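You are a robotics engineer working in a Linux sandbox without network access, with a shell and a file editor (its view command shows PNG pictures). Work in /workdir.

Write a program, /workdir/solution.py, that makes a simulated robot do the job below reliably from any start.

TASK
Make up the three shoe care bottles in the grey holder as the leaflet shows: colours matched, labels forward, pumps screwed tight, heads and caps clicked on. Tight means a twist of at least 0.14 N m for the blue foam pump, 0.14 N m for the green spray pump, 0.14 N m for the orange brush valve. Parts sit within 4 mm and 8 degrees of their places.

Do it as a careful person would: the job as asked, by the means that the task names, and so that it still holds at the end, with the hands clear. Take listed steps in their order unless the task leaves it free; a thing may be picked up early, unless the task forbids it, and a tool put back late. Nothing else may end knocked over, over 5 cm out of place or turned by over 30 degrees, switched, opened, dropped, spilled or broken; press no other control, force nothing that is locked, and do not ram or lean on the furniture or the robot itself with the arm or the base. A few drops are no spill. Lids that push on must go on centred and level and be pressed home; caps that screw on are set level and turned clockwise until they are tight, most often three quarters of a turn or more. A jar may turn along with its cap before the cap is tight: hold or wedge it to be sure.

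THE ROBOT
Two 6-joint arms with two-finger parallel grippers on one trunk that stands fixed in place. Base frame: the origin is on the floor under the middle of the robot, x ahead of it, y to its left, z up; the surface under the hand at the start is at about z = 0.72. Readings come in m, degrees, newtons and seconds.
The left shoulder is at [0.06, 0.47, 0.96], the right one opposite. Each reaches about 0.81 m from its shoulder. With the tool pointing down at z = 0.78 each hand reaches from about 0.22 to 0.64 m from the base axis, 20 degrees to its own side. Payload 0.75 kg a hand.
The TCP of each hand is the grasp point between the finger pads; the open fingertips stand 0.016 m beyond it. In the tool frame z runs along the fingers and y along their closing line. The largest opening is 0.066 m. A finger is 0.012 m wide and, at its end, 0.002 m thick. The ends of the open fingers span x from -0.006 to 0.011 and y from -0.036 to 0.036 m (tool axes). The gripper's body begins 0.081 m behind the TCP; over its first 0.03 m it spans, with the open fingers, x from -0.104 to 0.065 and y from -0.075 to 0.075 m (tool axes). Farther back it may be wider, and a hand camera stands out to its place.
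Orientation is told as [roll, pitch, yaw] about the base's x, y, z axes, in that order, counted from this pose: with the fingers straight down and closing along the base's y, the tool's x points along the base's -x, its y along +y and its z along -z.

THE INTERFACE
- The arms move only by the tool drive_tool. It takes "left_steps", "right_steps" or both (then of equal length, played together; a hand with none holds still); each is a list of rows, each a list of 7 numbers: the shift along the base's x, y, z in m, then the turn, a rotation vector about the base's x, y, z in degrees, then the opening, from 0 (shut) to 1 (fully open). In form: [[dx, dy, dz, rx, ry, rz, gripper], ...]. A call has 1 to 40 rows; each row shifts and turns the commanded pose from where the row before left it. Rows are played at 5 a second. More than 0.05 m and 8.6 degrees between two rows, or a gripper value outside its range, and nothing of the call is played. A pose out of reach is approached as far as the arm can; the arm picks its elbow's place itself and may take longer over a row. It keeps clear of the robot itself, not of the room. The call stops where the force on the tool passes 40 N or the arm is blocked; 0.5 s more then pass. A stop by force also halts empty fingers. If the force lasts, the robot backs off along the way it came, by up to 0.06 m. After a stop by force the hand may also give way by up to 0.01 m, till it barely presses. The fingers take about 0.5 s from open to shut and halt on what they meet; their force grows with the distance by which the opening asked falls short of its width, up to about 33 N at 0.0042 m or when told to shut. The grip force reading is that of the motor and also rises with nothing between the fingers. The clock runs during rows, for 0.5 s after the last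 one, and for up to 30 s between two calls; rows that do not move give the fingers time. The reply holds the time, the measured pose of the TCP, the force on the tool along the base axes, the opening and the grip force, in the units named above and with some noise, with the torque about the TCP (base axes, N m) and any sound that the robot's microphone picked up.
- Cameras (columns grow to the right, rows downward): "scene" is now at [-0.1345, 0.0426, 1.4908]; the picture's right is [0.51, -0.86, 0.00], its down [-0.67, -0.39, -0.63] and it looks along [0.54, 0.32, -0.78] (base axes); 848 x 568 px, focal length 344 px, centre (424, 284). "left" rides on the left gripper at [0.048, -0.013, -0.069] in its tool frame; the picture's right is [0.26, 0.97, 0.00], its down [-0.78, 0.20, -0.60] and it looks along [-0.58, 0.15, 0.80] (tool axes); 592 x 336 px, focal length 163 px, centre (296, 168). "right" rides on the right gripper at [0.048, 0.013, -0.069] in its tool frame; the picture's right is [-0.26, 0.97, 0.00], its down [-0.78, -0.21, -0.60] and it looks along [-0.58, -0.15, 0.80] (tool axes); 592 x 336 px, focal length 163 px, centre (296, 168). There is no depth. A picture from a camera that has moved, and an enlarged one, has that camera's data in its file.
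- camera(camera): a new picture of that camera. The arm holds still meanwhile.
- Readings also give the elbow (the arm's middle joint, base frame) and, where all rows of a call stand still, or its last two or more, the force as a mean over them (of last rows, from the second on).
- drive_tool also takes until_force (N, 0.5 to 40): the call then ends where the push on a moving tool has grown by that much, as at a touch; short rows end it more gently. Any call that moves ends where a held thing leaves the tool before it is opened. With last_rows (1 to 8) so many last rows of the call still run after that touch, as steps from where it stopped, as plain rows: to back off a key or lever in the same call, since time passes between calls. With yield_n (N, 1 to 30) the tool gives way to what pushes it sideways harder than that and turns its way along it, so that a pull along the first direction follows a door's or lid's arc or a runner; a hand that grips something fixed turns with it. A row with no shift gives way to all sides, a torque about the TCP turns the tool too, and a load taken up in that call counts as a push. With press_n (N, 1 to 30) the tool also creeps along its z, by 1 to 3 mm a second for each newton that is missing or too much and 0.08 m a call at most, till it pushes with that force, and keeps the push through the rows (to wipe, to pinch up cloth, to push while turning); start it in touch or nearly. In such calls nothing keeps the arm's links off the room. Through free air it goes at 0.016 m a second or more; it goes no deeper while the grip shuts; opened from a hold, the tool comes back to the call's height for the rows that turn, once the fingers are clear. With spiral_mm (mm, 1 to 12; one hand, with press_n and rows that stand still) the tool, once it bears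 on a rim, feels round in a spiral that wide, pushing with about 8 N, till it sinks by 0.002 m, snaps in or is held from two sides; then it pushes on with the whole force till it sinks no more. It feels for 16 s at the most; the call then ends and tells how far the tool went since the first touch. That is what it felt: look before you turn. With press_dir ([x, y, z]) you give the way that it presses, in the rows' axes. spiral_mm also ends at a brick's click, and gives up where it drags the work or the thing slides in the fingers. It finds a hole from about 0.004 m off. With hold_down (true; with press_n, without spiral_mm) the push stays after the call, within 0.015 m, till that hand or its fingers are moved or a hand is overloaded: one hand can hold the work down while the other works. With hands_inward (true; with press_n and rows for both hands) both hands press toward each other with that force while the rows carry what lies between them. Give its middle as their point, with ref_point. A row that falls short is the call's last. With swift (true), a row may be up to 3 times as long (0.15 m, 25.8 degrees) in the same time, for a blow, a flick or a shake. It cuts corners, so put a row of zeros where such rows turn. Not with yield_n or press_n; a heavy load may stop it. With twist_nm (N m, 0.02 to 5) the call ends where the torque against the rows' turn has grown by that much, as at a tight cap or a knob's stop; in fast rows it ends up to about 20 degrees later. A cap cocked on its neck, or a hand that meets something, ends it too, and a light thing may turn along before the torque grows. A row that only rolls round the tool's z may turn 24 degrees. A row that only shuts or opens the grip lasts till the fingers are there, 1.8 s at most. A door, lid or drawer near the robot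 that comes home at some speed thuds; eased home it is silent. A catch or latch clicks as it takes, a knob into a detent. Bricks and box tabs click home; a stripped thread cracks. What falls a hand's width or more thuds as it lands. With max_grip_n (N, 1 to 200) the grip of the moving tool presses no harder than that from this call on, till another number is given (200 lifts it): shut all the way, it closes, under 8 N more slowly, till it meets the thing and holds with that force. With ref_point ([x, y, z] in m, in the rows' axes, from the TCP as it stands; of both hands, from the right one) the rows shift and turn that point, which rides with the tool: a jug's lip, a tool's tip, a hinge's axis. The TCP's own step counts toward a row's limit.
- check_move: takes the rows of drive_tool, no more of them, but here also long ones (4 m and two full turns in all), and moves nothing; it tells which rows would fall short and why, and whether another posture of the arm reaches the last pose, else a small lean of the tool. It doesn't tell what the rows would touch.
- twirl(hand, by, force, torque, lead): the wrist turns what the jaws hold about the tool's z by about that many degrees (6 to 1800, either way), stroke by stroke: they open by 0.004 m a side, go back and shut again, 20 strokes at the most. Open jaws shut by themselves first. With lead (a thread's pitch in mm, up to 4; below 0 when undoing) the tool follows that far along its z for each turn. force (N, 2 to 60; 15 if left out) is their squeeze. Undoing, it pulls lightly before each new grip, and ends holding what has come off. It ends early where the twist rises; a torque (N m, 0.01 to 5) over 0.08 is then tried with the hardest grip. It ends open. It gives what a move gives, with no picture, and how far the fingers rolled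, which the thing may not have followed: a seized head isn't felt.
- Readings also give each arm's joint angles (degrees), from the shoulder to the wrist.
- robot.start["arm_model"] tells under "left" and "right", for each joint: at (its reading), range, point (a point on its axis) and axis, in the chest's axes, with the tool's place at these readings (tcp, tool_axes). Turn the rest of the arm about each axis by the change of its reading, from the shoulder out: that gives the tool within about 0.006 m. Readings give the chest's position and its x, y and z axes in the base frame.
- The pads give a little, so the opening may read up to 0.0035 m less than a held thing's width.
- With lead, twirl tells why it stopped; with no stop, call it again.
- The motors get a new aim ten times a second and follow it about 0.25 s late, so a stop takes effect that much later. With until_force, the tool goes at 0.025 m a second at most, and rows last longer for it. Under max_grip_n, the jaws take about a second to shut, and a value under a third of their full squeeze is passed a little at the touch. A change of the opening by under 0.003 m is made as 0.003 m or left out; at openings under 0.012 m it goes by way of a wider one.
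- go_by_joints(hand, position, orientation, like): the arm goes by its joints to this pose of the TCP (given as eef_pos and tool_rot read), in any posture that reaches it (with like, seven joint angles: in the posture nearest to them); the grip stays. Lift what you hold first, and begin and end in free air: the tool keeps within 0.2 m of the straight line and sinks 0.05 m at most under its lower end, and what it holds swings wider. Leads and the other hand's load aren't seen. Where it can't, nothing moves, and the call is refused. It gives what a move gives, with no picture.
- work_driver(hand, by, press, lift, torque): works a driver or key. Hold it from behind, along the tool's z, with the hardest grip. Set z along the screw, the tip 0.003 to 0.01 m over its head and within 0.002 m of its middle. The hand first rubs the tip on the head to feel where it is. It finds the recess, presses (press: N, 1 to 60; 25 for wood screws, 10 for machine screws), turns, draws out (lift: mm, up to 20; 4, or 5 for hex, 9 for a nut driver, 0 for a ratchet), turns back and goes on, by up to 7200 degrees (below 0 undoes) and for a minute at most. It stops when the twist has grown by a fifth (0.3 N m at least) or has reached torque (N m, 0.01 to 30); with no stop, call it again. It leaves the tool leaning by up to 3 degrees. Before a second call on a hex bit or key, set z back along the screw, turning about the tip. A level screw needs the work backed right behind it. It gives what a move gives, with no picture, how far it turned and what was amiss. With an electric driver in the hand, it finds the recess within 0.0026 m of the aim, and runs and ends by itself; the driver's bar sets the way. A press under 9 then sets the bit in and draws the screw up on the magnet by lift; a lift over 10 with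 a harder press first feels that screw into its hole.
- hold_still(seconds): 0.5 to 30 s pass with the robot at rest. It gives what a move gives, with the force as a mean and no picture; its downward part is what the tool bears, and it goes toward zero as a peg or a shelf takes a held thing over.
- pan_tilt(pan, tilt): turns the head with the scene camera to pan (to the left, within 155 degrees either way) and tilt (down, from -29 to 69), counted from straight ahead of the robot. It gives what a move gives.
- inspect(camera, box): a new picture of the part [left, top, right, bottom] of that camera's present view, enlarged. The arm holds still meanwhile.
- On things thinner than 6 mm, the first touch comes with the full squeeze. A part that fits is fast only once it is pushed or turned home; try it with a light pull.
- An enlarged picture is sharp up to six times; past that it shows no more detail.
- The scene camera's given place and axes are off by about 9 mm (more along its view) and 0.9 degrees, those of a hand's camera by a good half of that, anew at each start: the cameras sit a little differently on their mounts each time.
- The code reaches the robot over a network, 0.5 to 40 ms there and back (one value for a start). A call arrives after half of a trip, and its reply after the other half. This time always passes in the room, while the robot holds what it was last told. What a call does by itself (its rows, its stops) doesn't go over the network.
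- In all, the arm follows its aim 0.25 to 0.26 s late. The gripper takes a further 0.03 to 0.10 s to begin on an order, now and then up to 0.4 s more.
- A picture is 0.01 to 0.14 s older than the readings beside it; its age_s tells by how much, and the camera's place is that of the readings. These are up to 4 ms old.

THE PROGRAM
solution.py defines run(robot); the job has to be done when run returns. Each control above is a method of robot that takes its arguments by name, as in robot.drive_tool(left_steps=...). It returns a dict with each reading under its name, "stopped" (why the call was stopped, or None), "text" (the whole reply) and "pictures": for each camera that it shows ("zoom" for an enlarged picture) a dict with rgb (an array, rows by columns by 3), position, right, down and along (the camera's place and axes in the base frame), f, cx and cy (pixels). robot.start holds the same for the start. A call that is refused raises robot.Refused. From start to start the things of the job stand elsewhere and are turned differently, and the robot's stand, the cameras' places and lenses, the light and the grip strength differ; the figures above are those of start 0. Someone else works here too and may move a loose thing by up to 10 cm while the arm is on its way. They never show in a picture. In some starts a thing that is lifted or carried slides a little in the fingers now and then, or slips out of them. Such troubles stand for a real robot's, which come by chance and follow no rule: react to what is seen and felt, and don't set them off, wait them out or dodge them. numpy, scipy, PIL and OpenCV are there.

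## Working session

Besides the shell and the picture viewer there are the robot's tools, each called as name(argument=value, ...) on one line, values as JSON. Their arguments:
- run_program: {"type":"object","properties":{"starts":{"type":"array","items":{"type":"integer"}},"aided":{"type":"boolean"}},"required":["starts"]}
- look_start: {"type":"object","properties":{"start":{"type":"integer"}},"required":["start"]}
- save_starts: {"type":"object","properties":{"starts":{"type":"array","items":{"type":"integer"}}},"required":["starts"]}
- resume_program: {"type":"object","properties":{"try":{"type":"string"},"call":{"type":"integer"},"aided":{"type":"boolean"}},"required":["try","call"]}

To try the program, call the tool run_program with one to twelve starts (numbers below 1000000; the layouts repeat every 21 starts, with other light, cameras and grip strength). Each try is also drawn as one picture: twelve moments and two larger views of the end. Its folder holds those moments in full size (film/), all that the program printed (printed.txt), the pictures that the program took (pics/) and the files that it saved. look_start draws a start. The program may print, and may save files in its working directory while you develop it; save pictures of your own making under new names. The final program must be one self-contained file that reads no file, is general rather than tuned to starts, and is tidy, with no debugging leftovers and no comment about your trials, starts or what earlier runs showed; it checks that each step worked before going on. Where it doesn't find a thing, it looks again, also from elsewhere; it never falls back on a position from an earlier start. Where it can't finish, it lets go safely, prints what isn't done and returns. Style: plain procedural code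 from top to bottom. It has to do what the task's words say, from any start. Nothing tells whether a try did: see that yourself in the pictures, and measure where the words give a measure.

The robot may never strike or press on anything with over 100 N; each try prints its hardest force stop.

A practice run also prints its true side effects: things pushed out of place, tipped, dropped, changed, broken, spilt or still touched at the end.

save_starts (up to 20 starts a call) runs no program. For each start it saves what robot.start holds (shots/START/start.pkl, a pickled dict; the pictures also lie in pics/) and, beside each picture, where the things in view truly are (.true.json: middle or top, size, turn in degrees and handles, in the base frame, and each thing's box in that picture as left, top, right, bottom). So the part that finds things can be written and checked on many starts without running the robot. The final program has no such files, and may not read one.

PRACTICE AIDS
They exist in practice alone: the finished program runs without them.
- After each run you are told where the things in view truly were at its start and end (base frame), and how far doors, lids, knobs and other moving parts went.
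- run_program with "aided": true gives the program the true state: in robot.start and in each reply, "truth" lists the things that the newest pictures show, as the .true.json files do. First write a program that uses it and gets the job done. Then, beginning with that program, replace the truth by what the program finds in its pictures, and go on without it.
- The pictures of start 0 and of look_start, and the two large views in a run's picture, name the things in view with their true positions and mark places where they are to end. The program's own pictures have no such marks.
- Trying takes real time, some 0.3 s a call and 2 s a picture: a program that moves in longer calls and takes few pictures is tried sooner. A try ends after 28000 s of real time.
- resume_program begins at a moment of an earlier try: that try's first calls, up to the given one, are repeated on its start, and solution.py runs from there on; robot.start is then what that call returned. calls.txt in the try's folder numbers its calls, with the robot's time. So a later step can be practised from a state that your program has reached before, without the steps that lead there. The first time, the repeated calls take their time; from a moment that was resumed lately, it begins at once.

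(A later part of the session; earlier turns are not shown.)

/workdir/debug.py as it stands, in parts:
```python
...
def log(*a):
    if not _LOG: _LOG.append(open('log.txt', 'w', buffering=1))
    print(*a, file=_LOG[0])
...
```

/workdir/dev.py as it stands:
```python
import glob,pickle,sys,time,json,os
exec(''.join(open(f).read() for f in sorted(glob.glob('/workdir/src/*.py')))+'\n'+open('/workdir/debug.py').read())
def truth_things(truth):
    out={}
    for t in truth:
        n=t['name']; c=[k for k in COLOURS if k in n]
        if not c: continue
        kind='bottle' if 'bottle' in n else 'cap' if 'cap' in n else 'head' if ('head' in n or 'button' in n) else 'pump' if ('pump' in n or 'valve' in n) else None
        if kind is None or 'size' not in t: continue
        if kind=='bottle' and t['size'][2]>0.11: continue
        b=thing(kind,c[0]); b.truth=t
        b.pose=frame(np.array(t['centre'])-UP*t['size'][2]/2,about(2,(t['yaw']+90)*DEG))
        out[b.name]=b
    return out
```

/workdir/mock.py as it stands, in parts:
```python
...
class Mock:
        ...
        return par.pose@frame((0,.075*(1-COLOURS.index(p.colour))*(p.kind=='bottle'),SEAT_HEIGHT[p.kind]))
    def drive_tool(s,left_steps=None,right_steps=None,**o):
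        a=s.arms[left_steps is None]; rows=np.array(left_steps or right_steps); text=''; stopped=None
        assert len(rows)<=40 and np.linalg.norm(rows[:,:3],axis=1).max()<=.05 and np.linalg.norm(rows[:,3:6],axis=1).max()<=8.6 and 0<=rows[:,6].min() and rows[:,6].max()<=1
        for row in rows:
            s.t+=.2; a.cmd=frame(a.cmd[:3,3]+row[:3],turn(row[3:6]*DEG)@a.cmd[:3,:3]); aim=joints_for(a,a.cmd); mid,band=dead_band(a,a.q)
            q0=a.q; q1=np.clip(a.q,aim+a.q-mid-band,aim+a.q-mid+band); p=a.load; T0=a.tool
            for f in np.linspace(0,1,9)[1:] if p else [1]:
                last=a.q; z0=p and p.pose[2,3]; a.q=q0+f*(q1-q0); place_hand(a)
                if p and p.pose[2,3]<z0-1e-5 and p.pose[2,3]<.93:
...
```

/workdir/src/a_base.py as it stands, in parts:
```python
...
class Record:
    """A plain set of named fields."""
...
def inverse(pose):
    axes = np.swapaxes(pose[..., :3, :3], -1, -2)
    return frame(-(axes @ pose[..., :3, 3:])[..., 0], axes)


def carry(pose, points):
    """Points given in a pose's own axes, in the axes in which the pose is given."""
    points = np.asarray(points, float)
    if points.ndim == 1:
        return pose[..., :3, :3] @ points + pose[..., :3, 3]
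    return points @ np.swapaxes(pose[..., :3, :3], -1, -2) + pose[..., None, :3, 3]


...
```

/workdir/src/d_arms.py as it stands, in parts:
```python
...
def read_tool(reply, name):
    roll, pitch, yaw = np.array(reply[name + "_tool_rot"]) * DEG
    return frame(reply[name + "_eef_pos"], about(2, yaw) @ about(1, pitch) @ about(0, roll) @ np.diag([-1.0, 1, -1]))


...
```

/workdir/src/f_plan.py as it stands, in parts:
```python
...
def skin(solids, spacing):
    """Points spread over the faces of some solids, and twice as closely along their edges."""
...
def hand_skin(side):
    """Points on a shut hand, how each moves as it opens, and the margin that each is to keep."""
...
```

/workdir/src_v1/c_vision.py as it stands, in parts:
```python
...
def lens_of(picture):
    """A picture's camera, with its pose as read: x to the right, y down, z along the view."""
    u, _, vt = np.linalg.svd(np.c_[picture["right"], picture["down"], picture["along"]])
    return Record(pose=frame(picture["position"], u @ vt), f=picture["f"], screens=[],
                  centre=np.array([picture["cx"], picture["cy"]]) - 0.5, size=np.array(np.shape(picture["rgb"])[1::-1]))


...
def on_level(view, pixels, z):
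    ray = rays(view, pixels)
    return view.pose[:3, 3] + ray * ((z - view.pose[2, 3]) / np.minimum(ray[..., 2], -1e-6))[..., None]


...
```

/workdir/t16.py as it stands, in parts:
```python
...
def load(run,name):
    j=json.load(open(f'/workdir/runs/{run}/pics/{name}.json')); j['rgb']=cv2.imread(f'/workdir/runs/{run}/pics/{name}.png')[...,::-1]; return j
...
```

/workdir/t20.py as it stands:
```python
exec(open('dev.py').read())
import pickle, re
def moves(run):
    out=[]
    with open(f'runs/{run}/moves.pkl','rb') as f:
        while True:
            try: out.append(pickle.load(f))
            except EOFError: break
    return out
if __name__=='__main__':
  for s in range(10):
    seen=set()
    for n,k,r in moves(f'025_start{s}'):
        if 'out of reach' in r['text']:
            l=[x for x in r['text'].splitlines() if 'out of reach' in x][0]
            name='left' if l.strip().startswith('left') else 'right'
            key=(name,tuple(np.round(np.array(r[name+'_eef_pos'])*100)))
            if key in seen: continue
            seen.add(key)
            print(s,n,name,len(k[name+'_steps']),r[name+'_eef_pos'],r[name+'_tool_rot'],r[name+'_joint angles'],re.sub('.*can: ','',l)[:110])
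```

View /workdir/runs/025_start5/film/10_1176s.png

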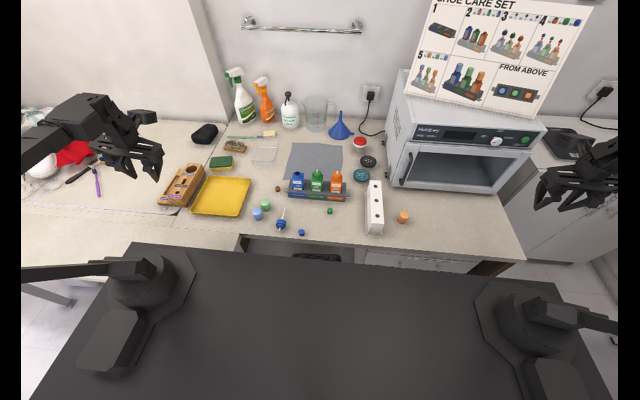

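```bash
cd /workdir && ls runs/025_start5/pics | head -5; cat > t22.py <<'EOF'
exec(open('t20.py').read().replace("__name__=='__main__'","False"))
arms={n:Record(name=n,side=s,shoulder=np.array([0.06,0.47*s,0.96]),load=None,skin=hand_skin(s)) for n,s in (('left',1),('right',-1))}
fails=[];oks=[]
for s in range(10):
    for n,k,r in moves(f'025_start{s}'):
        name='left' if 'left_steps' in k else 'right'
        a=arms[name]; T=read_tool(r,name)
        P=carry(T,a.skin.points+r[name+'_width']*a.skin.slide)
        if P[:,0].min()>0.26: continue
        (fails if 'out of reach' in r['text'] else oks).append((s,n,P,carry(inverse(T),P)))
def dist(P,X,Z):
    d=np.c_[P[:,0]-X,P[:,2]-Z]
    return np.where((d<0).all(1),d.max(1),np.linalg.norm(d.clip(0),axis=1))
best=[]
for X in np.arange(0.13,0.23,0.005):
    for Z in np.arange(0.78,0.86,0.005):
        d=np.array([dist(f[2],X,Z).min() for f in fails[::3]])
        best.append((d.std(),X,Z,d.mean()))
best.sort()
for b in best[:5]: print(np.array(b)*1000)
_,X,Z,_=best[0]
for f in fails[::4]:
    d=dist(f[2],X,Z); print(f[0],f[1],round(d.min()*1000,1),(f[2][d.argmin()]*1000).round(),(f[3][d.argmin()]*1000).round())
print(sorted([(round(dist(f[2],X,Z).min()*1000,1),f[0],f[1]) for f in oks])[:30])
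EOF
OMP_NUM_THREADS=1 python3 t22.py
```

```text
000_left.json
000_left.png
000_right.json
000_right.png
000_scene.json
[3.16 190 835 -6.87]
[3.16 195 840 -11.87]
[3.16 200 845 -16.87]
[3.16 205 850 -21.87]
[3.16 210 855 -26.87]
0 430 -7.2 [150 -3 828] [-103 22 -94]
0 436 -6.8 [151 -3 828] [-103 22 -94]
0 591 -7.6 [106 6 827] [-103 22 -94]
0 606 -7.8 [108 6 827] [-103 22 -94]
0 620 -7.8 [107 6 827] [-103 22 -94]
0 643 -7.7 [105 3 827] [-103 22 -94]
0 657 -8.0 [106 4 827] [-103 22 -94]
0 671 -8.1 [180 -80 827] [-17 47 -26]
1 45 -5.4 [185 189 829] [20 23 -29]
1 49 -6.7 [181 194 828] [21 26 -33]
1 53 -5.2 [165 134 830] [58 -25 -69]
1 57 -7.3 [170 159 828] [58 -24 -69]
1 61 -9.1 [167 205 826] [64 -24 -75]
1 65 -11.9 [162 165 823] [64 -24 -75]
1 69 -7.6 [159 202 827] [64 -24 -75]
2 58 -2.7 [160 148 832] [-103 -22 -94]
5 61 -7.4 [183 222 809] [-111 -22 -117]
5 631 -2.9 [187 212 832] [-108 -22 -108]
5 644 -2.8 [187 211 832] [-108 -22 -109]
5 657 -5.3 [183 215 830] [-110 -22 -115]
5 679 -3.0 [187 214 832] [-108 -22 -109]
5 692 -2.6 [187 212 832] [-108 -22 -109]
5 705 -2.3 [188 214 830] [-108 -22 -109]
8 392 -1.9 [188 -8 832] [-17 43 -26]
8 404 -11.1 [179 2 823] [-22 47 -35]
8 525 -10.1 [180 1 825] [-21 48 -35]
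8 545 -11.5 [178 3 824] [-22 48 -35]
8 557 -10.9 [179 5 824] [-23 47 -38]
8 569 -10.8 [179 4 823] [-21 48 -35]
8 589 -11.4 [179 3 823] [-22 48 -35]
8 601 -11.4 [178 1 824] [-20 47 -33]
[(np.float64(-9.7), 6, 50), (np.float64(-8.2), 1, 71), (np.float64(-7.9), 0, 656), (np.float64(-7.8), 0, 618), (np.float64(-7.7), 0, 592), (np.float64(-7.7), 0, 605), (np.float64(-7.7), 1, 70), (np.float64(-7.5), 0, 669), (np.float64(-7.3), 0, 631), (np.float64(-6.9), 0, 682), (np.float64(-4.9), 5, 49), (np.float64(-3.4), 9, 894), (np.float64(-3.0), 4, 684), (np.float64(-2.7), 2, 59), (np.float64(-2.7), 2, 60), (np.float64(-2.2), 5, 90), (np.float64(-1.3), 5, 55), (np.float64(-0.6), 5, 58), (np.float64(-0.5), 5, 60), (np.float64(-0.3), 0, 264), (np.float64(0.2), 5, 59), (np.float64(0.6), 6, 716), (np.float64(0.7), 6, 722), (np.float64(1.2), 6, 721), (np.float64(1.3), 6, 720), (np.float64(1.6), 6, 718), (np.float64(2.0), 8, 70), (np.float64(3.3), 0, 270), (np.float64(7.2), 4, 1442), (np.float64(7.4), 4, 633)]
```

```bash
cd /workdir && ls runs/025_start5/pics | grep scene | head -4; cat runs/025_start5/pics/001_scene.json 2>/dev/null | head -40; python3 - <<'EOF'
import cv2,glob
f=sorted(glob.glob('/workdir/runs/025_start5/pics/*scene.png'))
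print(f[:3])
im=cv2.imread(f[1]); im=(255*(im/255.)**0.6).astype('uint8'); cv2.imwrite('/workdir/v/a.png',cv2.resize(im,None,fx=1.5,fy=1.5))
EOF
```

```text
000_scene.json
000_scene.png
006_scene.json
006_scene.png
['/workdir/runs/025_start5/pics/000_scene.png', '/workdir/runs/025_start5/pics/006_scene.png', '/workdir/runs/025_start5/pics/037_scene.png']
```

View /workdir/v/a.png

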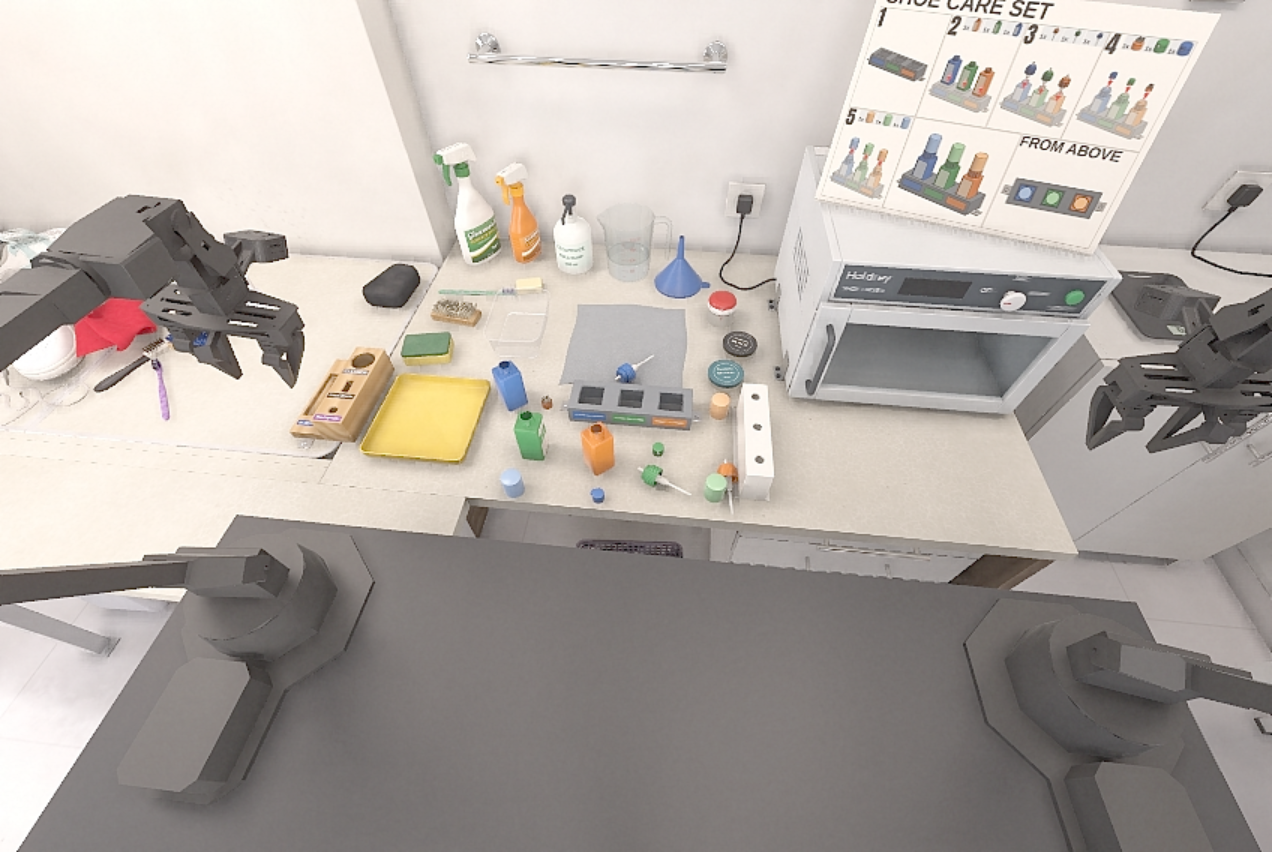

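```bash
cd /workdir && cat > t23.py <<'EOF'
exec(open('dev.py').read())
j=json.load(open('runs/025_start5/pics/006_scene.json')); j['rgb']=np.zeros((568,848,3)); 
j={**j,**j.get('camera',{})} if isinstance(j.get('camera'),dict) else j
v=lens_of(j)
for z in (0.81,0.82,0.833):
    print(z,(on_level(v,np.array([(237,516),(1137,602),(18,850),(1262,850),(374,582),(964,645),(350,535),(998,599)])/1.5,z)*1000).round())
EOF
python3 t23.py
```

```text
0.81 [[173 631 810]
 [176 -629 810]
 [-210 633 810]
 [-79 -630 810]
 [98 388 810]
 [96 -385 810]
 [161 451 810]
 [161 -447 810]]
0.82 [[168 621 820]
 [171 -619 820]
 [-208 624 820]
 [-79 -621 820]
 [94 382 820]
 [93 -379 820]
 [156 445 820]
 [157 -440 820]]
0.833 [[163 609 833]
 [165 -607 833]
 [-207 612 833]
 [-80 -608 833]
 [90 375 833]
 [88 -372 833]
 [151 436 833]
 [151 -431 833]]
```

```bash
cd /workdir && awk '/^PLAN orange head/{f=1} f' runs/025_start3/log.txt | grep -v -E "^      err|^watch|^  guess" | cut -c1-230 | head -90
```

```text
PLAN orange head right cost 1.5 final  w 20.6 lean 30 30 t 1498.2
  #916 1507.8 r 35 [394.1 26.8 795.4] w41.7 g 0.1 F [0.1 0.5 -0.3] T [-0.04 0.06 -0.01]  
FIT 134 l[-0.1 0.4 0 -0.2 0.1 -0] r[0.3 0.7 0.2 -0.2 0.3 -0.1] s[-0 -0.1 -0 -0 -0 0] Ho:155/192 bB:3/3 gB:8/8 gP:0/6 gH:5/5 oH:120/121 bC:90/99 oC:103/103
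room 5.6 5.6 opening 41.1
  #920 1510.6 r  8 [402.8 44.5 763.1] w41.7 g 0.1 F [0.4 0.5 -0.4] T [-0.06 0.01 0.02]  
FIT 135 l[0 0.1 -0.1 -0 0 0] r[0.3 0.3 0 -0.1 0.2 -0] s[-0.1 -0 -0 -0 -0 0] Ho:68/85 bB:1/1 gB:12/12 oH:106/107 bC:70/72 oC:72/73
room 5.6 5.6 opening 41.1
  #924 1512.6 r  4 [403.1 45 763.1] w41.7 g 0.0 F [0.1 2 -1.3] T [0.01 -0.01 0.03]  
  #925 1513.9 r  4 [401.6 42.9 760.5] w41.7 g 0.1 F [-0.6 -0.5 -0.6] T [0.02 0 -0.01]  
  #926 1515.3 r  4 [401.9 44.1 762.9] w41.7 g 0.1 F [-0.5 0.3 -0.7] T [0.01 0.01 0]  
  #927 1517.4 r  8 [406 56.9 741.9] w41.7 g 0.0 F [0.9 0.4 -0.6] T [-0.07 -0.01 0.01]  
  #928 1518.7 r  4 [405.3 56.4 740.7] w41.7 g 0.1 F [0.2 -1.1 -1] T [0.03 -0.04 0.03]  
at grip [0.2 -0.7 -0.3 -0.3 -0.3 0.2]
  #929 1520.3 r  4 [405.4 58 741.4] w19.9 g 33.4 F [2.1 1.8 -0.3] T [-0.03 0.03 -0.03] {'max_grip_n': 200} 
  #930 1522.7 r  9 [405.9 58.8 782.1] w19.9 g 33.5 F [0.6 0.6 -0.4] T [0.04 -0.04 -0.01]  
FIT 136 l[0.1 0.1 0.1 -0 0 0] r[-0.1 0.1 0.4 0 -0.1 -0]  Ho:91/123 bB:18/18 gB:6/6 oH:42/42 bC:38/47 oC:46/46 oH[0.1 1.4 1.1 0 -0.1 -0]
in hand [-0.6 0.2 -0.4 0.1 0.2 -0.1] 1.0 42.0
TRUTH lifted oH[-0.2 0.7 0.5] true[-128 91 52] yaw157.0 tilt0 mine tilt0.3
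  #934 1527.8 r 21 [531.3 -104.9 895.8] w19.9 g 32.9 F [2.2 2.2 -0.3] T [-0.05 0.02 0.01]  
  #935 1534.3 l 27 [526.7 176.9 916.4] w65.5 g 0.1 F [-1.6 0.4 -1.2] T [-0.04 -0.01 0]  
FIT 137 l[0.2 -0.3 0.4 0.1 -0.1 0] r[0.1 0 0 -0 -0 -0]  Ho:70/77 R:52/61 bB:33/33 gB:3/6 oB:1/1 bP:15/24 gP:4/13 oP:5/14 bH:20/20 gH:4/15 oH:6/6 bC:47/47 gC:25/27 oC:16/16 bC[0.9 -0 -0 -0 -0 0]
FIT 138 l[-0.1 -0.5 0.8 0.2 -0.1 -0] r[0.1 -0.5 -0.3 -0.1 0 0.1]  Ho:22/33 R:90/114 bB:6/6 gB:28/28 oB:35/36 bP:8/8 gP:62/64 oP:150/170 bH:19/44 gH:91/91 oH:55/57 gC:69/69 oH[-0.1 -0.2 -0.2 0.4 -0.9 0]
TRUTH hover oH[-0.2 0.1 -0.1] true[1 -74 165] yaw96.0 tilt1 mine tilt1.5
CHECKPOINT 939 hover orange head
  #940 1537.2 r  7 [529.9 -108.2 876.3] w19.9 g 33.3 F [0.2 0.1 0] T [-0.02 0.04 -0.05]  
  #941 1538.5 r  4 [529.5 -105 877.9] w19.9 g 32.9 F [-0.9 -0.6 -0.5] T [0 0 0.03]  
  #942 1539.8 r  4 [529.8 -105.3 878.2] w19.9 g 33.5 F [0.8 0.9 -0.9] T [-0.02 -0.02 -0.05]  
  #943 1541.2 r  4 [530.3 -106.5 878.6] w19.9 g 32.6 F [1.4 0.2 0] T [-0.02 0.07 0.01]  
  #944 1542.6 r  4 [531.5 -105.7 879.2] w19.9 g 32.9 F [1.5 1.3 -0.2] T [0 -0.01 0.02]  
  #945 1543.9 r  4 [530 -106 878.7] w19.9 g 33.1 F [-0.2 -0.8 0.2] T [0.05 0 -0.02]  
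  #946 1545.3 r  4 [529.9 -106.3 878.7] w19.9 g 33.3 F [-0.8 -0.8 -0.5] T [0.03 -0.04 0]  
  #947 1546.6 r  4 [530.6 -106.7 879.3] w19.9 g 32.9 F [-0.9 0 -0.2] T [0 0.02 0.01]  
  #948 1548.0 r  4 [530.7 -105.7 878.6] w19.9 g 32.7 F [-0.4 -0.3 -0.4] T [-0.03 0.03 -0.07]  
FIT 139 l[0 -0.1 0.1 0 -0 0] r[0.1 -0.3 -0.1 -0.1 0 0]  Ho:21/33 R:94/115 gB:21/22 oB:33/34 bP:13/13 gP:47/49 oP:115/140 bH:21/46 gH:70/70 oH:46/48 gC:70/70 oH[0 -0.1 0.1 0.4 -1.1 -0]
line up 0.72 14.7 0.73 True
  #951 1549.9 r  4 [532.7 -104.4 879.9] w19.9 g 33.1 F [1.2 1.2 -1.1] T [-0.01 0 0.04]  
  #952 1551.5 r  4 [530.6 -105.1 878.3] w19.9 g 33.1 F [-0.1 0.1 -0.7] T [0.05 -0.01 0.01]  
  #953 1552.8 r  4 [529.7 -107.1 876.6] w19.9 g 33.1 F [-0.1 -0.1 0.1] T [0.03 0 0.01]  
  #954 1554.2 r  4 [530.6 -104.8 878.1] w19.9 g 33.1 F [0.6 1.5 0] T [0.06 0 0.02]  
  #955 1555.6 r  4 [529.4 -107.3 879.6] w19.9 g 33.1 F [-0.9 -0.7 -0.7] T [0 0.03 -0.01]  
  #956 1556.9 r  4 [529.9 -106.6 877.1] w19.9 g 33.0 F [0.6 -0.1 -0.5] T [0 -0.04 -0.01]  
  #957 1558.3 r  4 [531.1 -105.5 879.1] w19.9 g 33.2 F [0.8 -0.3 0.1] T [-0.03 0.06 -0.04]  
  #958 1559.7 r  4 [531.4 -105.7 879.3] w19.9 g 33.1 F [1 0.4 -0.3] T [-0.07 0 -0.02]  
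FIT 140 l[0 -0.1 0.1 0 -0 -0] r[0.1 0.2 0.2 0 0 0]  Ho:22/34 R:95/115 gB:23/23 oB:33/34 bP:12/12 gP:47/50 oP:123/148 bH:20/46 gH:72/72 oH:50/52 gC:68/70
line up 1.63 15.3 1.48 True
  #961 1561.7 r  4 [531.2 -104.5 878.3] w19.9 g 32.5 F [1.9 2.5 -0.2] T [0 0.01 0]  
  #962 1563.0 r  4 [530.8 -105.9 878.1] w19.9 g 32.7 F [1.6 1.4 -0.3] T [-0.04 -0.02 0]  
  #963 1564.4 r  4 [530.8 -105.9 878.1] w19.9 g 33.1 F [1.5 1.2 0.8] T [-0.02 -0.02 -0.03]  
  #964 1565.7 r  4 [530.8 -106 878.2] w19.9 g 33.4 F [-0.3 1.1 0.9] T [-0.03 0 -0.03]  
  #965 1567.1 r  4 [530.9 -105.8 878.2] w19.9 g 32.7 F [0.6 1.5 0.5] T [-0.06 0.06 0]  
  #966 1568.4 r  4 [529.5 -105.4 877.8] w19.9 g 32.8 F [1 -0.6 -0.3] T [-0.02 0 0.01]  
  #967 1569.7 r  4 [529.4 -105.3 877.9] w19.9 g 32.8 F [-0.7 -0.3 0.3] T [0.03 -0.02 0.02]  
  #968 1571.1 r  4 [530.3 -106.7 878.3] w19.9 g 33.3 F [-0.4 -0.2 0.3] T [0.02 0.04 -0.02]  
FIT 141 l[-0 -0 0.1 0 0 0] r[0.1 0.2 -0 0 -0 -0]  Ho:21/33 R:93/115 gB:21/22 oB:32/33 bP:12/12 gP:48/50 oP:111/133 bH:20/46 gH:68/68 oH:46/48 gC:70/70 oH[-0.4 0 0.1 -0.4 1 0]
line up 0.68 14.4 0.34 True
TRUTH lined oH[0 -0 0.3] true[-1 -75 148] yaw96.0 tilt1 mine tilt0.3
  #972 1573.7 r  7 [532 -105.8 873.2] w19.9 g 32.8 F [-1.4 -0.1 3] T [0 0.05 0.04]  
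FIT 142 l[-0 -0.1 0 0 0 -0] r[0 -0.2 -0.1 0 -0 0]  Ho:21/33 R:93/115 gB:22/22 oB:34/37 bP:15/15 gP:46/49 oP:92/107 bH:19/46 gH:57/57 oH:43/44 gC:70/70
lowered 3 0.82 9.3 0.72 True
  #975 1576.1 r  7 [529.7 -107.5 892] w19.9 g 32.9 F [-1.2 -2 -0.2] T [0.03 -0.03 -0.01]  
FIT 143 l[0 -0 0.1 0 0 0] r[-0 0.3 -0 -0 -0 0]  Ho:22/31 R:96/115 bB:4/4 gB:27/27 oB:33/39 bP:9/9 gP:61/63 oP:149/171 bH:18/44 gH:90/90 oH:55/57 gC:70/70
  #978 1578.5 r  6 [530.3 -107.7 878.9] w19.9 g 32.9 F [-1.3 -0.9 -0.5] T [0.08 -0.03 0.03]  
  #979 1579.9 r  4 [530.5 -106.8 877] w19.9 g 33.4 F [-0.4 -0.5 -0.1] T [0.03 0 0.04]  
  #980 1581.2 r  4 [532.6 -105.7 880.2] w19.9 g 33.2 F [0 0.4 0] T [0.01 0.04 0]  
  #981 1582.6 r  4 [531.9 -104.1 879.6] w19.9 g 32.8 F [1.6 1.6 -0.3] T [0 0.01 -0.04]  
  #982 1583.9 r  4 [530.6 -106.5 875.9] w19.9 g 32.9 F [-0.8 0.4 -1] T [0.03 -0.04 0.01]  
  #983 1585.3 r  4 [530.8 -106.3 879] w19.9 g 33.3 F [0.2 -0.2 -0.7] T [0.07 0.03 0.04]  
FIT 144 l[-0 -0 0 0 0 0] r[0.1 -0.1 0 -0 -0 -0]  Ho:20/33 R:93/115 gB:22/23 oB:31/37 bP:12/12 gP:47/50 oP:117/142 bH:20/46 gH:72/72 oH:50/52 gC:70/70
line up 0.3 15.3 0.31 True
TRUTH lined oH[-0.4 0.3 0.2] true[0 -75 149] yaw96.0 tilt1 mine tilt0.2
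  #987 1588.0 r  8 [531.5 -102.8 872.8] w19.9 g 32.8 F [-0.1 -0.3 5.3] T [-0.02 0 -0.06]  
FIT 145 l[0 -0.1 -0 0 0 -0] r[-0.1 -1.1 0.2 0 0 0.1]  Ho:21/32 R:95/116 gB:22/22 oB:34/36 bP:15/15 gP:47/49 oP:60/104 bH:21/46 gH:57/57 oH:41/43 gC:70/70 oB[0.2 1.1 0 -0.1 0 -0.1]
lowered 3 1.74 8.9 0.8 True
  #990 1590.6 r  7 [530.4 -104.7 892.7] w19.9 g 33.4 F [-0.9 -0.8 0.4] T [0.04 -0.02 -0.04]  
FIT 146 l[-0 -0 0 0 0 0] r[0.2 1.1 -0.4 0 0 -0.1]  Ho:20/33 R:94/115 bB:7/7 gB:27/28 oB:36/39 bP:8/8 gP:61/63 oP:151/170 bH:18/44 gH:90/90 oH:56/57 gC:70/70 oB[0.1 -1 0 0.1 -0 0.2]
  #993 1593.1 r  6 [531 -105.8 877.2] w19.9 g 32.9 F [0.5 0.2 0] T [0.01 -0.02 0.03]  
  #994 1594.4 r  4 [532.1 -105.5 879] w19.9 g 33.3 F [0.5 1.2 -0.6] T [-0.01 0.01 0.05]  
  #995 1595.8 r  4 [531 -106.2 877.6] w19.9 g 32.8 F [0.6 0.1 -0.7] T [0.05 0 -0.02]  
FIT 147 l[-0 -0 -0 -0 0 0] r[0.1 -0.1 0.2 0 0 -0]  Ho:20/33 R:94/115 gB:23/23 oB:34/37 bP:15/15 gP:47/49 oP:107/132 bH:20/46 gH:64/64 oH:46/48 gC:70/70
line up 0.9 14.3 0.39 True
  #998 1597.7 r  4 [531.5 -105.6 878.1] w19.9 g 33.5 F [1 2 -0.6] T [0.03 -0.01 0.02]  
FIT 148 l[-0 -0 0 -0 -0 0] r[-0 0.2 0 -0 -0 -0]  Ho:21/33 R:94/115 gB:23/23 oB:34/37 bP:15/15 gP:47/49 oP:114/138 bH:20/46 gH:69/69 oH:48/49 gC:70/70
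line up 0.44 14.4 0.2 True
TRUTH lined oH[0 0.7 0.2] true[0 -75 148] yaw96.0 tilt1 mine tilt0.3
  #1002 1600.4 r  7 [533 -105.8 872.8] w19.9 g 33.1 F [-0.3 -0.3 4.5] T [0.04 0 -0.02]  
FIT 149 l[-0 -0.1 -0.1 0 0 -0] r[-0.1 -0.3 -0.2 -0 -0 0]  Ho:23/36 R:95/116 gB:22/22 oB:36/38 bP:17/17 gP:45/49 oP:96/105 bH:20/46 gH:57/57 oH:42/43 gC:70/70
lowered 3 1.04 8.9 1.49 True
  #1005 1603.0 r  7 [532 -106 891.9] w19.9 g 33.4 F [0.6 0.9 0.4] T [0.01 0 0.07]  
FIT 150 l[0 0 0.1 0 -0 0.1] r[0.2 0 0.1 0 0 0.1]  Ho:20/32 R:95/115 bB:5/5 gB:27/28 oB:34/35 bP:9/9 gP:61/63 oP:152/170 bH:18/44 gH:90/90 oH:56/58 gC:70/70 oB[-0.8 -0 -0 0 -0.1 0.1]
  #1008 1605.3 r  6 [529.2 -107.3 876.4] w19.9 g 33.3 F [-0.3 -0.3 0.4] T [-0.03 0.02 0.01]  
```

```bash
cd /workdir && for s in 3 4 6 7 9; do echo "=== $s"; awk '/^PLAN [a-z]* (head|cap).*final/{f=1} f' runs/025_start$s/log.txt | grep -E "^(PLAN|lowered|press|SEATED|TROUBLE|TRUTH placed|line up)|heard" | sed -E 's/^  #([0-9]+).*heard/#\1 heard/; s/^line up/lu/; s/True/T/; s/False/F/' | cut -c1-90 | awk '/^PLAN/{printf "\n"} {printf "%s | ", $0} END {print ""}' | cut -c1-700 | head -9; done
```

```text
=== 3

PLAN blue head left cost 1.1 final  w 20.6 lean 20 20 t 1337.1 | lu 0.9 13.5 1.19 T | lu 1.3 12.4 1.14 T | lu 0.6 14.7 1.8 T | lowered 3 0.76 8.0 0.42 T | press 4 1.29 5.7 F | #848 heard: snap | press 6 2.12 2.1 T | SEATED blue head T 0.87 0.11 2.2 0.51 | TRUTH placed bH[-0.7 0.5 0.2] true[0 75 134] yaw125.0 tilt2 mine tilt0.5 | 
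PLAN green head right cost 1.2 final  w 20.6 lean 30 30 t 1428.6 | lu 0.64 14.0 0.56 T | lowered 3 0.44 7.7 0.43 T | press 4 1.68 7.2 F | press 6 1.79 6.7 F | press 8 1.68 5.7 F | #899 heard: snap | press 10 3.68 1.3 T | SEATED green head T 0.97 0.24 0.5 0.34 | TRUTH placed gH[0.4 0.4 0.3] true[0 0 132] yaw-148.0 tilt2 mine tilt0.4 | 
PLAN orange head right cost 1.5 final  w 20.6 lean 30 30 t 1498.2 | lu 0.72 14.7 0.73 T | lu 1.63 15.3 1.48 T | lu 0.68 14.4 0.34 T | lowered 3 0.82 9.3 0.72 T | lu 0.3 15.3 0.31 T | lowered 3 1.74 8.9 0.8 T | lu 0.9 14.3 0.39 T | lu 0.44 14.4 0.2 T | lowered 3 1.04 8.9 1.49 T | lu 2.35 13.6 1.04 T | lu 0.22 15.7 0.7 T | lowered 3 1.34 8.0 1.64 T | TROUBLE the orange head would not go home | #1037 heard: thud | 
PLAN orange bottle right cost 0.3 final  w 42.0 lean 20 20 t 1718.9 | TROUBLE the orange bottle is not where it was | 
PLAN orange bottle right cost 5.5 relay  w 42.0 lean 20 70 t 1850.1 | 
PLAN orange pump right cost 3.9 relay  w 35.2 lean 47 40 t 2096.7 | TROUBLE the orange pump is not where it was | TROUBLE not found: orange pump | TROUBLE not found: orange pump | 
PLAN orange bottle right cost 0.7 final  w 42.0 lean 40 40 t 2510.9 | TROUBLE the orange bottle is not where it was | TROUBLE the labels could not be made out | TROUBLE not found: orange pump | TROUBLE not found: orange pump | 
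PLAN orange bottle right cost 0.7 final  w 42.0 lean 40 40 t 3031.7 | lu 0.91 37.0 0.43 T | lu 0.42 37.2 0.59 T | lowered 26 0.8 26.2 0.04 F | lu 0.12 36.5 0.44 T | lowered 26 1.18 31.1 0.34 F | lu 0.3 36.3 0.26 T | lowered 26 0.32 24.4 0.19 F | lu 2.54 37.2 0.44 T | lu 0.87 35.9 0.32 T | lu 0.52 37.0 0.54 T | lowered 26 0.97 30.5 0.42 F | TROUBLE the orange bottle would not go home | 
=== 4

PLAN blue head left cost 1.7 final  w 20.6 lean 30 30 t 1588.1 | lu 0.55 15.4 0.41 T | lowered 3 0.39 7.3 0.49 T | press 4 1.65 6.9 F | press 6 1.98 5.9 F | #924 heard: snap | press 8 4.47 1.5 T | SEATED blue head T 0.83 0.14 0.7 0.87 | TRUTH placed bH[-0.1 0.3 0.7] true[0 75 132] yaw46.0 tilt3 mine tilt0.9 | 
PLAN green head left cost 1.3 final  w 20.6 lean 20 20 t 1655.9 | lu 0.32 14.5 0.4 T | lowered 3 0.36 7.2 0.26 T | press 4 0.84 5.9 F | press 6 1.14 5.8 F | #973 heard: snap | press 8 3.32 1.1 T | SEATED green head T 0.99 0.18 0.6 0.23 | TRUTH placed gH[0.3 -0.2 0.5] true[0 -0 132] yaw-44.0 tilt3 mine tilt0.3 | 
PLAN orange head left cost 1.6 final  w 20.6 lean 40 40 t 1723.4 | TROUBLE the orange head is not where it was | 
PLAN orange head left cost 1.6 final  w 20.6 lean 40 40 t 1742.6 | lu 1.0 13.1 0.76 T | lu 1.08 15.1 2.46 T | lu 0.5 14.6 0.85 T | lowered 3 0.39 9.9 0.11 T | lu 0.33 15.8 0.25 T | lowered 3 0.37 9.3 0.48 T | lu 1.24 13.8 0.54 T | lu 1.01 14.7 1.98 T | lu 0.75 14.7 1.26 T | lowered 3 0.49 9.3 0.28 T | lu 0.74 14.0 0.55 T | lu 1.39 17.1 0.93 T | lu 0.48 15.1 1.4 T | lowered 3 0.63 9.4 0.67 T | TROUBLE the orange head would not go home | 
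PLAN orange head left cost 1.5 final  w 20.6 lean 40 40 t 1933.1 | lu 1.4 13.0 0.99 T | lu 0.52 15.3 0.61 T | lowered 3 1.41 9.3 0.84 T | lu 0.3 15.5 0.99 T | lowered 3 0.59 9.9 0.66 T | lu 0.22 14.6 1.11 T | lowered 3 0.52 9.7 0.64 T | lu 0.47 14.5 0.93 T | lowered 3 0.2 9.6 0.33 T | TROUBLE the orange head would not go home | 
PLAN orange head left cost 1.5 final  w 20.6 lean 40 40 t 2087.9 | lu 0.54 14.8 0.05 T | lowered 3 0.89 9.3 0.58 T | lu 0.33 14.6 0.48 T | lowered 3 0.26 9.0 0.81 T | lu 0.38 15.7 0.25 T | lowered 3 0.62 9.4 0.83 T | lu 0.24 15.2 0.42 T | lowered 3 0.67 9.3 0.77 T | TROUBLE the orange head would not go home | 
PLAN orange head left cost 1.5 final  w 20.6 lean 40 40 t 2222.5 | lu 0.31 15.2 0.15 T | lowered 3 0.87 9.2 1.13 T | lu 0.47 15.1 0.27 T | lowered 3 0.19 10.2 0.86 T | lu 0.42 15.3 0.19 T | lowered 3 0.5 9.8 1.17 T | lu 0.27 14.9 0.48 T | lowered 3 0.62 8.6 0.81 T | TROUBLE the orange head would not go home | 
PLAN orange head left cost 1.5 final  w 20.6 lean 40 40 t 2344.4 | lu 0.47 14.8 0.52 T | lowered 3 0.69 9.2 1.76 T | lu 0.67 16.2 1.47 T | lowered 3 0.43 10.3 1.88 T | lu 0.6 17.4 0.5 T | lowered 3 0.15 8.9 0.53 T | lu 0.3 15.6 0.52 T | lowered 3 0.29 10.5 0.65 T | TROUBLE the orange head would not go home | 
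=== 6

PLAN blue head left cost 0.8 final  w 20.6 lean 10 10 t 1477.9 | lu 0.21 16.0 0.22 T | lowered 3 0.57 7.4 0.73 T | press 4 1.72 7.1 F | press 6 1.83 6.1 F | #928 heard: snap | press 8 1.65 1.5 T | SEATED blue head T 0.78 0.11 0.5 0.09 | TRUTH placed bH[-0.7 0.2 0.5] true[1 75 132] yaw151.0 tilt2 mine tilt0.1 | 
PLAN green head right cost 5.7 relay  w 20.6 lean 0 0 t 1544.2 | 
PLAN green head right cost 1.5 final  w 20.6 lean 40 40 t 1621.5 | lu 2.36 11.8 0.27 T | lu 1.14 15.2 0.64 T | lu 1.21 13.5 1.08 T | lu 0.58 13.8 1.22 T | lowered 3 1.43 8.9 0.84 T | lu 0.48 14.0 0.19 T | lowered 3 0.29 7.6 0.23 T | press 4 1.86 7.5 F | press 6 1.95 6.5 F | press 8 2.18 6.0 F | #1067 heard: snap | press 10 4.26 1.7 T | SEATED green head T 0.98 0.11 0.6 0.52 | TRUTH placed gH[0.1 0.2 0.2] true[0 -0 132] yaw144.0 tilt2 mine tilt0.6 | 
PLAN orange head right cost 1.1 final  w 20.6 lean 20 20 t 1745.4 | lu 0.51 15.3 0.19 T | lowered 3 0.51 7.1 0.61 T | press 4 1.44 7.0 F | press 6 1.34 7.0 F | press 8 1.17 6.7 F | press 10 1.42 6.0 F | #1119 heard: snap | press 12 2.22 0.8 T | SEATED orange head T 1.0 0.23 1.3 0.05 | TRUTH placed oH[0.3 -0 1.1] true[0 -75 134] yaw95.0 tilt2 mine tilt0.1 | 
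PLAN blue cap left cost 0.7 final  w 34.4 lean 30 30 t 1823.9 | lu 1.87 33.8 0.75 T | lu 1.11 34.5 0.57 T | lowered 13 1.41 15.3 1.12 T | lu 0.67 11.0 1.18 T | lowered -1 1.17 4.4 1.31 T | lu 0.27 34.7 1.38 T | lowered 13 2.15 14.6 1.07 T | lu 0.91 11.9 0.82 T | lu 0.57 11.2 0.63 T | lowered -1 0.88 4.4 0.86 T | lu 0.69 35.5 1.01 T | lowered 13 2.24 14.9 0.72 T | lu 0.29 12.0 0.74 T | lowered -1 0.68 1.1 0.34 T | press 4 0.91 1.0 F | press 6 1.2 0.6 F | #1222 heard: snap | press 8 1.74 -0.0 T | SEATED blue cap T 0.9 0.19 -0.3 0.52 | TRUTH placed bC[0.3 0.3 -0.4] true[0 75 133] yaw62.0 tilt0 mine tilt0.6 | 
PLAN green cap right cost 1.4 final  w 34.4 lean 50 50 t 1934.2 | lu 0.76 35.6 0.9 T | lowered 13 1.12 14.7 0.12 T | lu 1.29 11.6 0.31 T | lu 2.09 14.0 0.44 T | lu 2.04 13.4 0.52 T | lu 0.64 11.4 0.42 T | lowered -1 0.43 1.5 0.29 T | #1305 heard: snap | press 4 0.62 0.7 T | SEATED green cap T 0.99 0.12 -0.0 0.14 | TRUTH placed gC[-0.3 0 0.1] true[0 -0 133] yaw77.0 tilt0 mine tilt0.3 | 
PLAN orange cap right cost 0.4 final  w 34.4 lean 30 30 t 2035.5 | lu 0.74 33.1 0.55 T | lowered 13 0.46 12.8 0.59 T | lu 0.41 10.7 1.18 T | lowered -1 0.61 0.7 0.15 T | press 4 0.09 0.7 F | press 6 0.52 0.6 F | #1364 heard: snap | press 8 1.67 -0.1 T | SEATED orange cap T 0.98 0.06 -0.3 0.1 | TRUTH placed oC[-0.3 0.5 -0] true[0 -76 133] yaw-156.0 tilt0 mine tilt0.0 | 
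=== 7

PLAN blue head left cost 1.5 final  w 20.6 lean 30 30 t 1360.3 | lu 0.9 15.4 0.65 T | lu 0.7 14.2 0.7 T | lowered 3 0.2 7.2 0.48 T | press 4 1.8 6.4 F | #901 heard: snap | press 6 3.02 3.0 T | SEATED blue head T 0.95 0.04 2.7 0.71 | TRUTH placed bH[0.2 -0.2 0.6] true[0 75 134] yaw-143.0 tilt2 mine tilt0.8 | 
PLAN blue head left cost 0.5 final  w 20.6 lean 0 0 t 1455.8 | TROUBLE the blue head is not where it was | TROUBLE not found: blue head | TROUBLE not found: blue head | TROUBLE not found: blue head | TROUBLE not found: blue head | TROUBLE not found: blue head | TROUBLE not found: blue head | TROUBLE not found: blue head | 
=== 9

PLAN blue head right cost 1.3 final  w 20.6 lean 30 30 t 1202.8 | lu 0.67 16.0 0.84 T | lowered 3 0.16 8.9 0.69 T | lu 0.94 15.4 1.41 T | lu 0.63 15.3 1.58 T | lowered 3 0.71 8.1 1.22 T | lu 0.23 15.5 0.37 T | lowered 3 0.37 7.7 0.56 T | press 4 1.39 6.6 F | press 6 1.09 5.8 F | press 8 1.02 5.2 F | #788 heard: snap | press 10 2.43 0.4 T | SEATED blue head T 0.96 0.08 0.6 0.44 | TRUTH placed bH[-0.6 0.8 0.5] true[0 74 132] yaw-62.0 tilt1 mine tilt0.4 | 
PLAN green head right cost 1.3 final  w 20.6 lean 20 20 t 1308.5 | lu 0.23 16.8 0.62 T | lowered 3 2.84 11.0 1.2 T | lu 0.57 14.9 1.93 T | lu 1.23 16.3 3.45 T | lu 0.14 16.1 0.66 T | lowered 3 0.53 7.8 0.2 T | press 4 1.14 5.8 F | press 6 1.93 4.9 F | #863 heard: snap | press 8 3.91 1.3 T | SEATED green head T 1.0 0.1 1.4 0.23 | TRUTH placed gH[0.1 0.9 0] true[0 0 133] yaw29.0 tilt1 mine tilt0.3 | 
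PLAN orange head left cost 1.6 final  w 20.6 lean 40 40 t 1408.1 | lu 0.36 15.3 0.11 T | lowered 3 2.04 9.3 0.79 T | lu 2.24 18.7 0.39 T | lu 0.38 15.6 0.18 T | lowered 3 1.52 9.0 0.98 T | lu 1.53 11.9 0.6 T | lu 0.63 14.1 0.35 T | lowered 3 0.75 9.7 0.84 T | lu 0.67 16.6 0.42 T | lowered 3 3.17 10.9 1.01 T | TROUBLE the orange head would not go home | 
PLAN orange head right cost 0.9 final  w 20.6 lean 10 10 t 1559.8 | lu 1.49 17.1 0.23 T | lu 0.13 14.6 0.16 T | lowered 3 1.78 8.9 1.14 T | lu 0.78 14.6 0.1 T | lu 0.89 14.5 0.28 T | lu 1.47 17.0 1.21 T | lu 0.56 15.4 0.96 T | lowered 3 1.64 9.5 0.45 T | lu 0.11 15.9 0.26 T | lowered 3 0.76 9.2 0.36 T | lu 0.95 16.2 0.56 T | lu 0.27 16.2 0.77 T | lowered 3 1.86 8.5 0.15 T | TROUBLE the orange head would not go home | TROUBLE not found: orange bottle | TROUBLE there is no way to take the orange bottle | TROUBLE there is no way to take the orange bottle | TROUBLE there is no way to take the orange bottle | TROUBLE there is no way to take the orange bottle | 
PLAN orange pump right cost 4.3 relay pinch w 35.2 lean 40 60 t 2008.7 | TROUBLE there is less room round the orange pump than it seemed | 
```

```bash
cd /workdir && cat > lg.sh <<'EOF'
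#!/bin/bash
# lg.sh RUN PATTERN BEFORE AFTER [nth]
f=runs/$1/log.txt
grep -v -E "^      err|^watch|^  guess" $f > /tmp/lg.txt
n=$(grep -n -E "$2" /tmp/lg.txt | sed -n "${5:-1}p" | cut -d: -f1)
sed -n "$((n-$3)),$((n+$4))p" /tmp/lg.txt | cut -c1-${W:-200}
EOF
chmod +x lg.sh; ./lg.sh 025_start3 "TROUBLE the orange head would" 8 22; echo; ./lg.sh 025_start3 "TROUBLE the green pump did not" 22 3
```

```text
FIT 152 l[-0 -0 0 0 0 0] r[0 -0 0.1 0 0 -0]  Ho:21/34 R:94/116 gB:21/22 oB:31/33 bP:12/12 gP:47/49 oP:116/145 bH:20/46 gH:66/66 oH:48/50 gC:69/70
line up 0.22 15.7 0.7 True
TRUTH lined oH[-0.3 0.7 0.4] true[0 -75 149] yaw96.0 tilt1 mine tilt0.7
  #1030 1630.6 r  8 [533.5 -104.6 871.9] w19.9 g 32.9 F [1.7 0.4 3.7] T [-0.06 0.06 0.02]  
FIT 153 l[0 -0.1 -0.1 0 0 -0.1] r[-0.2 -0.5 -0.2 0.1 0 0]  Ho:24/34 R:96/116 gB:22/22 oB:36/39 bP:15/15 gP:46/49 oP:92/100 bH:20/46 gH:56/56 oH:39/41 gC:66/70 oB[1.1 0.3 0.1 -0.1 0.1 0.2]
lowered 3 1.34 8.0 1.64 True
  #1033 1633.2 r  7 [530.2 -107.1 887.3] w19.9 g 33.1 F [-1.9 -0.3 -1.9] T [-0.03 0.02 -0.03]  
FIT 154 l[0 -0 0 -0 0 -0] r[-0.2 -0.1 0.2 0 0 -0]  Ho:16/32 R:92/116 bB:2/2 gB:29/29 oB:5/37 bP:10/10 gP:61/63 oP:23/162 bH:19/45 gH:91/91 oH:46/56 gC:70/70
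TROUBLE the orange head would not go home
  #1036 1641.1 l 27 [301.5 490 1031.9] w65.5 g 0.1 F [0.5 0 0.4] T [0.04 0.01 0.03]  
  #1037 1649.6 r 39 [433.6 -368.9 770.2] w19.9 g 33.3 F [-0.7 -0.1 -0.9] T [-0.01 0.02 -0.02]   heard: thud
  #1038 1658.1 l 38 [172.5 -196.9 882.3] w65.5 g 0.0 F [-0.6 -0.3 -0.3] T [-0.02 0.01 -0.03]  
FIT 155 l[-0.1 -0.1 -0 0.2 0 0] r[-0.2 -0.1 -0.2 -0 0 0]  Ho:53/113 R:86/94 gB:11/11 oB:0/27 gP:13/16 oP:0/40 gH:26/29 oH:6/6 gC:3/60
  refit green cap -54 0.05 [0 0 0 0 0 0] -16 0.41 [-1.7 -18.8 -0.1 0 -0.1 0] -26 0.41 [-1.9 -18.9 0 -0 -0 -0]
FIT 156 l[0.4 0.1 0 -0 -0 0] r[-0.2 -0 -0.7 -0 0 0] s[-0.2 -0 -0 -0 0 -0] R:274/301 oH:82/82 gC:0/16 oH[-0 0.7 -0.6 -0.9 -0.3 0]
TRUTH hover oH[-0.3 -1.2 -0.6] true[-99 -335 40] yaw-174.0 tilt1 mine tilt1.0
  #1044 1661.0 r  6 [431.3 -366.7 750.2] w19.9 g 32.6 F [-0.1 0.2 -0.9] T [-0.06 -0.01 0.03]  
FIT 157 l[0.1 0.1 0.1 -0 0 -0] r[0.2 -0.1 -0.1 0 -0 -0] s[-0.1 0 0 0 -0 -0] R:271/298 oH:82/82 gC:1/23
  #1048 1663.4 r  7 [433.2 -367.8 740.4] w19.9 g 33.2 F [-0.7 -1 4.1] T [-0.05 0.07 -0.01]  
put down [-0 0.3 -0.3] 0.4
  #1049 1664.8 r  4 [433.2 -367.7 740.4] w19.9 g 33.0 F [0.7 -0.6 2.2] T [0.03 0.02 0.01]  
  #1050 1666.3 r  4 [433.1 -367.6 740.6] w41.7 g 0.0 F [0.5 0.9 1.5] T [-0.01 0.05 0]  
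  #1051 1669.1 r 11 [442.5 -400.1 797] w41.7 g 0.0 F [0.9 0.4 -1.7] T [0 0.04 0.04]  
FIT 158 l[0.1 0 -0.2 -0.1 -0 0] r[-0.3 -0.3 -0 0.2 -0 0.1] s[-0 -0 0 0 -0 -0] Ho:2/2 R:270/299 bB:10/10 gB:0/1 bP:6/7 bH:4/4 oH:121/122 bC:2/8 gC:1/28
TRUTH put oH[-1.1 -0.6 -0] true[-99 -334 11] yaw-174.0 tilt0 mine tilt0.0
  #1056 1678.0 l 38 [302.3 490.2 1031.7] w65.5 g 0.1 F [0.4 -0.4 0.1] T [0.01 0 -0.01]  
  #1057 1684.2 r 28 [294.8 -506.1 1032.4] w41.7 g 0.0 F [-1 0.1 -1.2] T [-0.01 -0.05 0.02]  
FIT 159 s[-0.1 0.1 0 0 -0 -0] Ho:601/705 R:354/354 bB:52/52 gB:37/37 oB:0/38 bP:36/36 gP:18/18 oP:0/66 bH:42/78 gH:36/39 oH:49/49 bC:236/254 gC:4/222 oC:92/92
  refit green cap -214 0.02 [0 0 0 0 0 0] 151 0.82 [0.8 -19.8 -0 0 -0.1 0]
front label blue bottle 46.0 36.0
front label green bottle 38.0 37.0

stroke 96 696.0 False False 33.9
  #433  677.8 r  4 [532.3 -30.1 834.2] w44.9 g 0.1 F [-3.6 -4.1 -0.5] T [0.03 -0.02 0.03]  
  #434  681.8 r 17 [535.3 -34.1 836.8] w44.9 g 0.1 F [-2.9 -2.9 -0.6] T [0.01 -0.03 0.02]  
  #435  683.1 r  4 [536.8 -32.1 842.8] w44.9 g 0.0 F [1.4 1.2 0.1] T [-0.05 0.02 0]  
  #436  684.4 r  4 [533 -33.4 830.5] w44.9 g 0.4 F [2.2 1.4 -0.8] T [0.02 0 -0.01]  
  #437  685.8 r  4 [534.4 -32.6 837.7] w44.9 g 0.1 F [1.1 1.3 0.6] T [-0.04 0.03 -0.02]  
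  #438  687.3 r  4 [534.4 -32.9 839.4] w33.9 g 25.8 F [-0.1 1.1 0] T [-0.03 0.05 0.01] {'max_grip_n': 28} 
  #439  691.5 r 26 [532.2 -31.8 837.6] w33.5 g 25.0 F [-0.9 -0.3 0.9] T [0.06 -0.09 -0.1] {'twist_nm': 0.2} stopped in row 11 (right hand): the torque grew by the amount asked; the commanded pose is n
stroke 36 732.0 True False 33.5
  #440  692.9 r  4 [531.5 -30.9 838.2] w45.6 g 0.2 F [1.8 0.3 0.5] T [-0.05 0.03 -0.02]  
  #441  695.2 r  9 [535.8 -33.9 833.4] w46.0 g 0.8 F [4.1 1.7 2] T [-0.03 0.07 0.02]  
  #442  696.5 r  4 [534 -35 836] w45.6 g 0.0 F [-3.8 -2.2 0.6] T [-0.02 -0.04 0.02]  
  #443  697.9 r  4 [533.2 -33 834.9] w45.6 g 0.1 F [-1.3 -0.5 -0.9] T [0.05 0 -0.01]  
  #444  699.3 r  4 [537 -33.2 842.1] w45.6 g 0.0 F [2.3 2 0.8] T [-0.04 0 0.02]  
  #445  700.6 r  4 [533.7 -35.9 830.1] w45.6 g 0.1 F [-2.7 -1.1 -0.7] T [0.05 0.01 0.04]  
  #446  702.2 r  4 [534.7 -36.6 832.1] w41.3 g 26.1 F [-1.6 -1.1 -0.4] T [-0.05 0.06 -0.07] {'max_grip_n': 28} 
stroke 0 732.0 True False 41.3
  #447  703.7 r  4 [534.8 -35.3 833.1] w45.2 g 0.1 F [0 0.7 0.4] T [-0.04 -0.03 -0.06]  
  #448  706.4 r 11 [539.4 -69.1 885] w45.2 g 0.0 F [2.1 1 -0.2] T [-0.03 0.07 0.02]  
FIT 70 r[0.8 0.3 -0.8 0 0.1 0] s[0.1 0.1 0.1 0 -0 0] Ho:295/354 bB:152/152 gB:65/65 oB:113/113 gP:152/152 oP:169/176 oH:48/48 bC:109/116 gC:54/54 oC:32/32 gP[-0.4 -0.8 -0.8 -0.1 0 -0] gB[-0.3 -0.8 0 0
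screwed True -0.8
TRUTH screwed gP[-0.1 -0.2 -1.2] true[0 0 83] yaw-165.0 tilt0 mine tilt0.2
TROUBLE the green pump did not screw down tight
  #452  715.3 r 38 [294.7 -506.6 1030.6] w45.2 g 0.1 F [1.3 1 0] T [0.02 0.04 -0.03]  
FIT 71 s[-0 -0.1 -0.1 -0 -0 0] Ho:580/685 R:355/355 bB:209/209 gB:38/38 oB:121/121 bP:210/222 gP:60/62 oP:530/545 bH:61/70 gH:70/70 oH:72/72 bC:238/254 gC:224/224 oC:92/92
front label blue bottle 46.0 39.0
```

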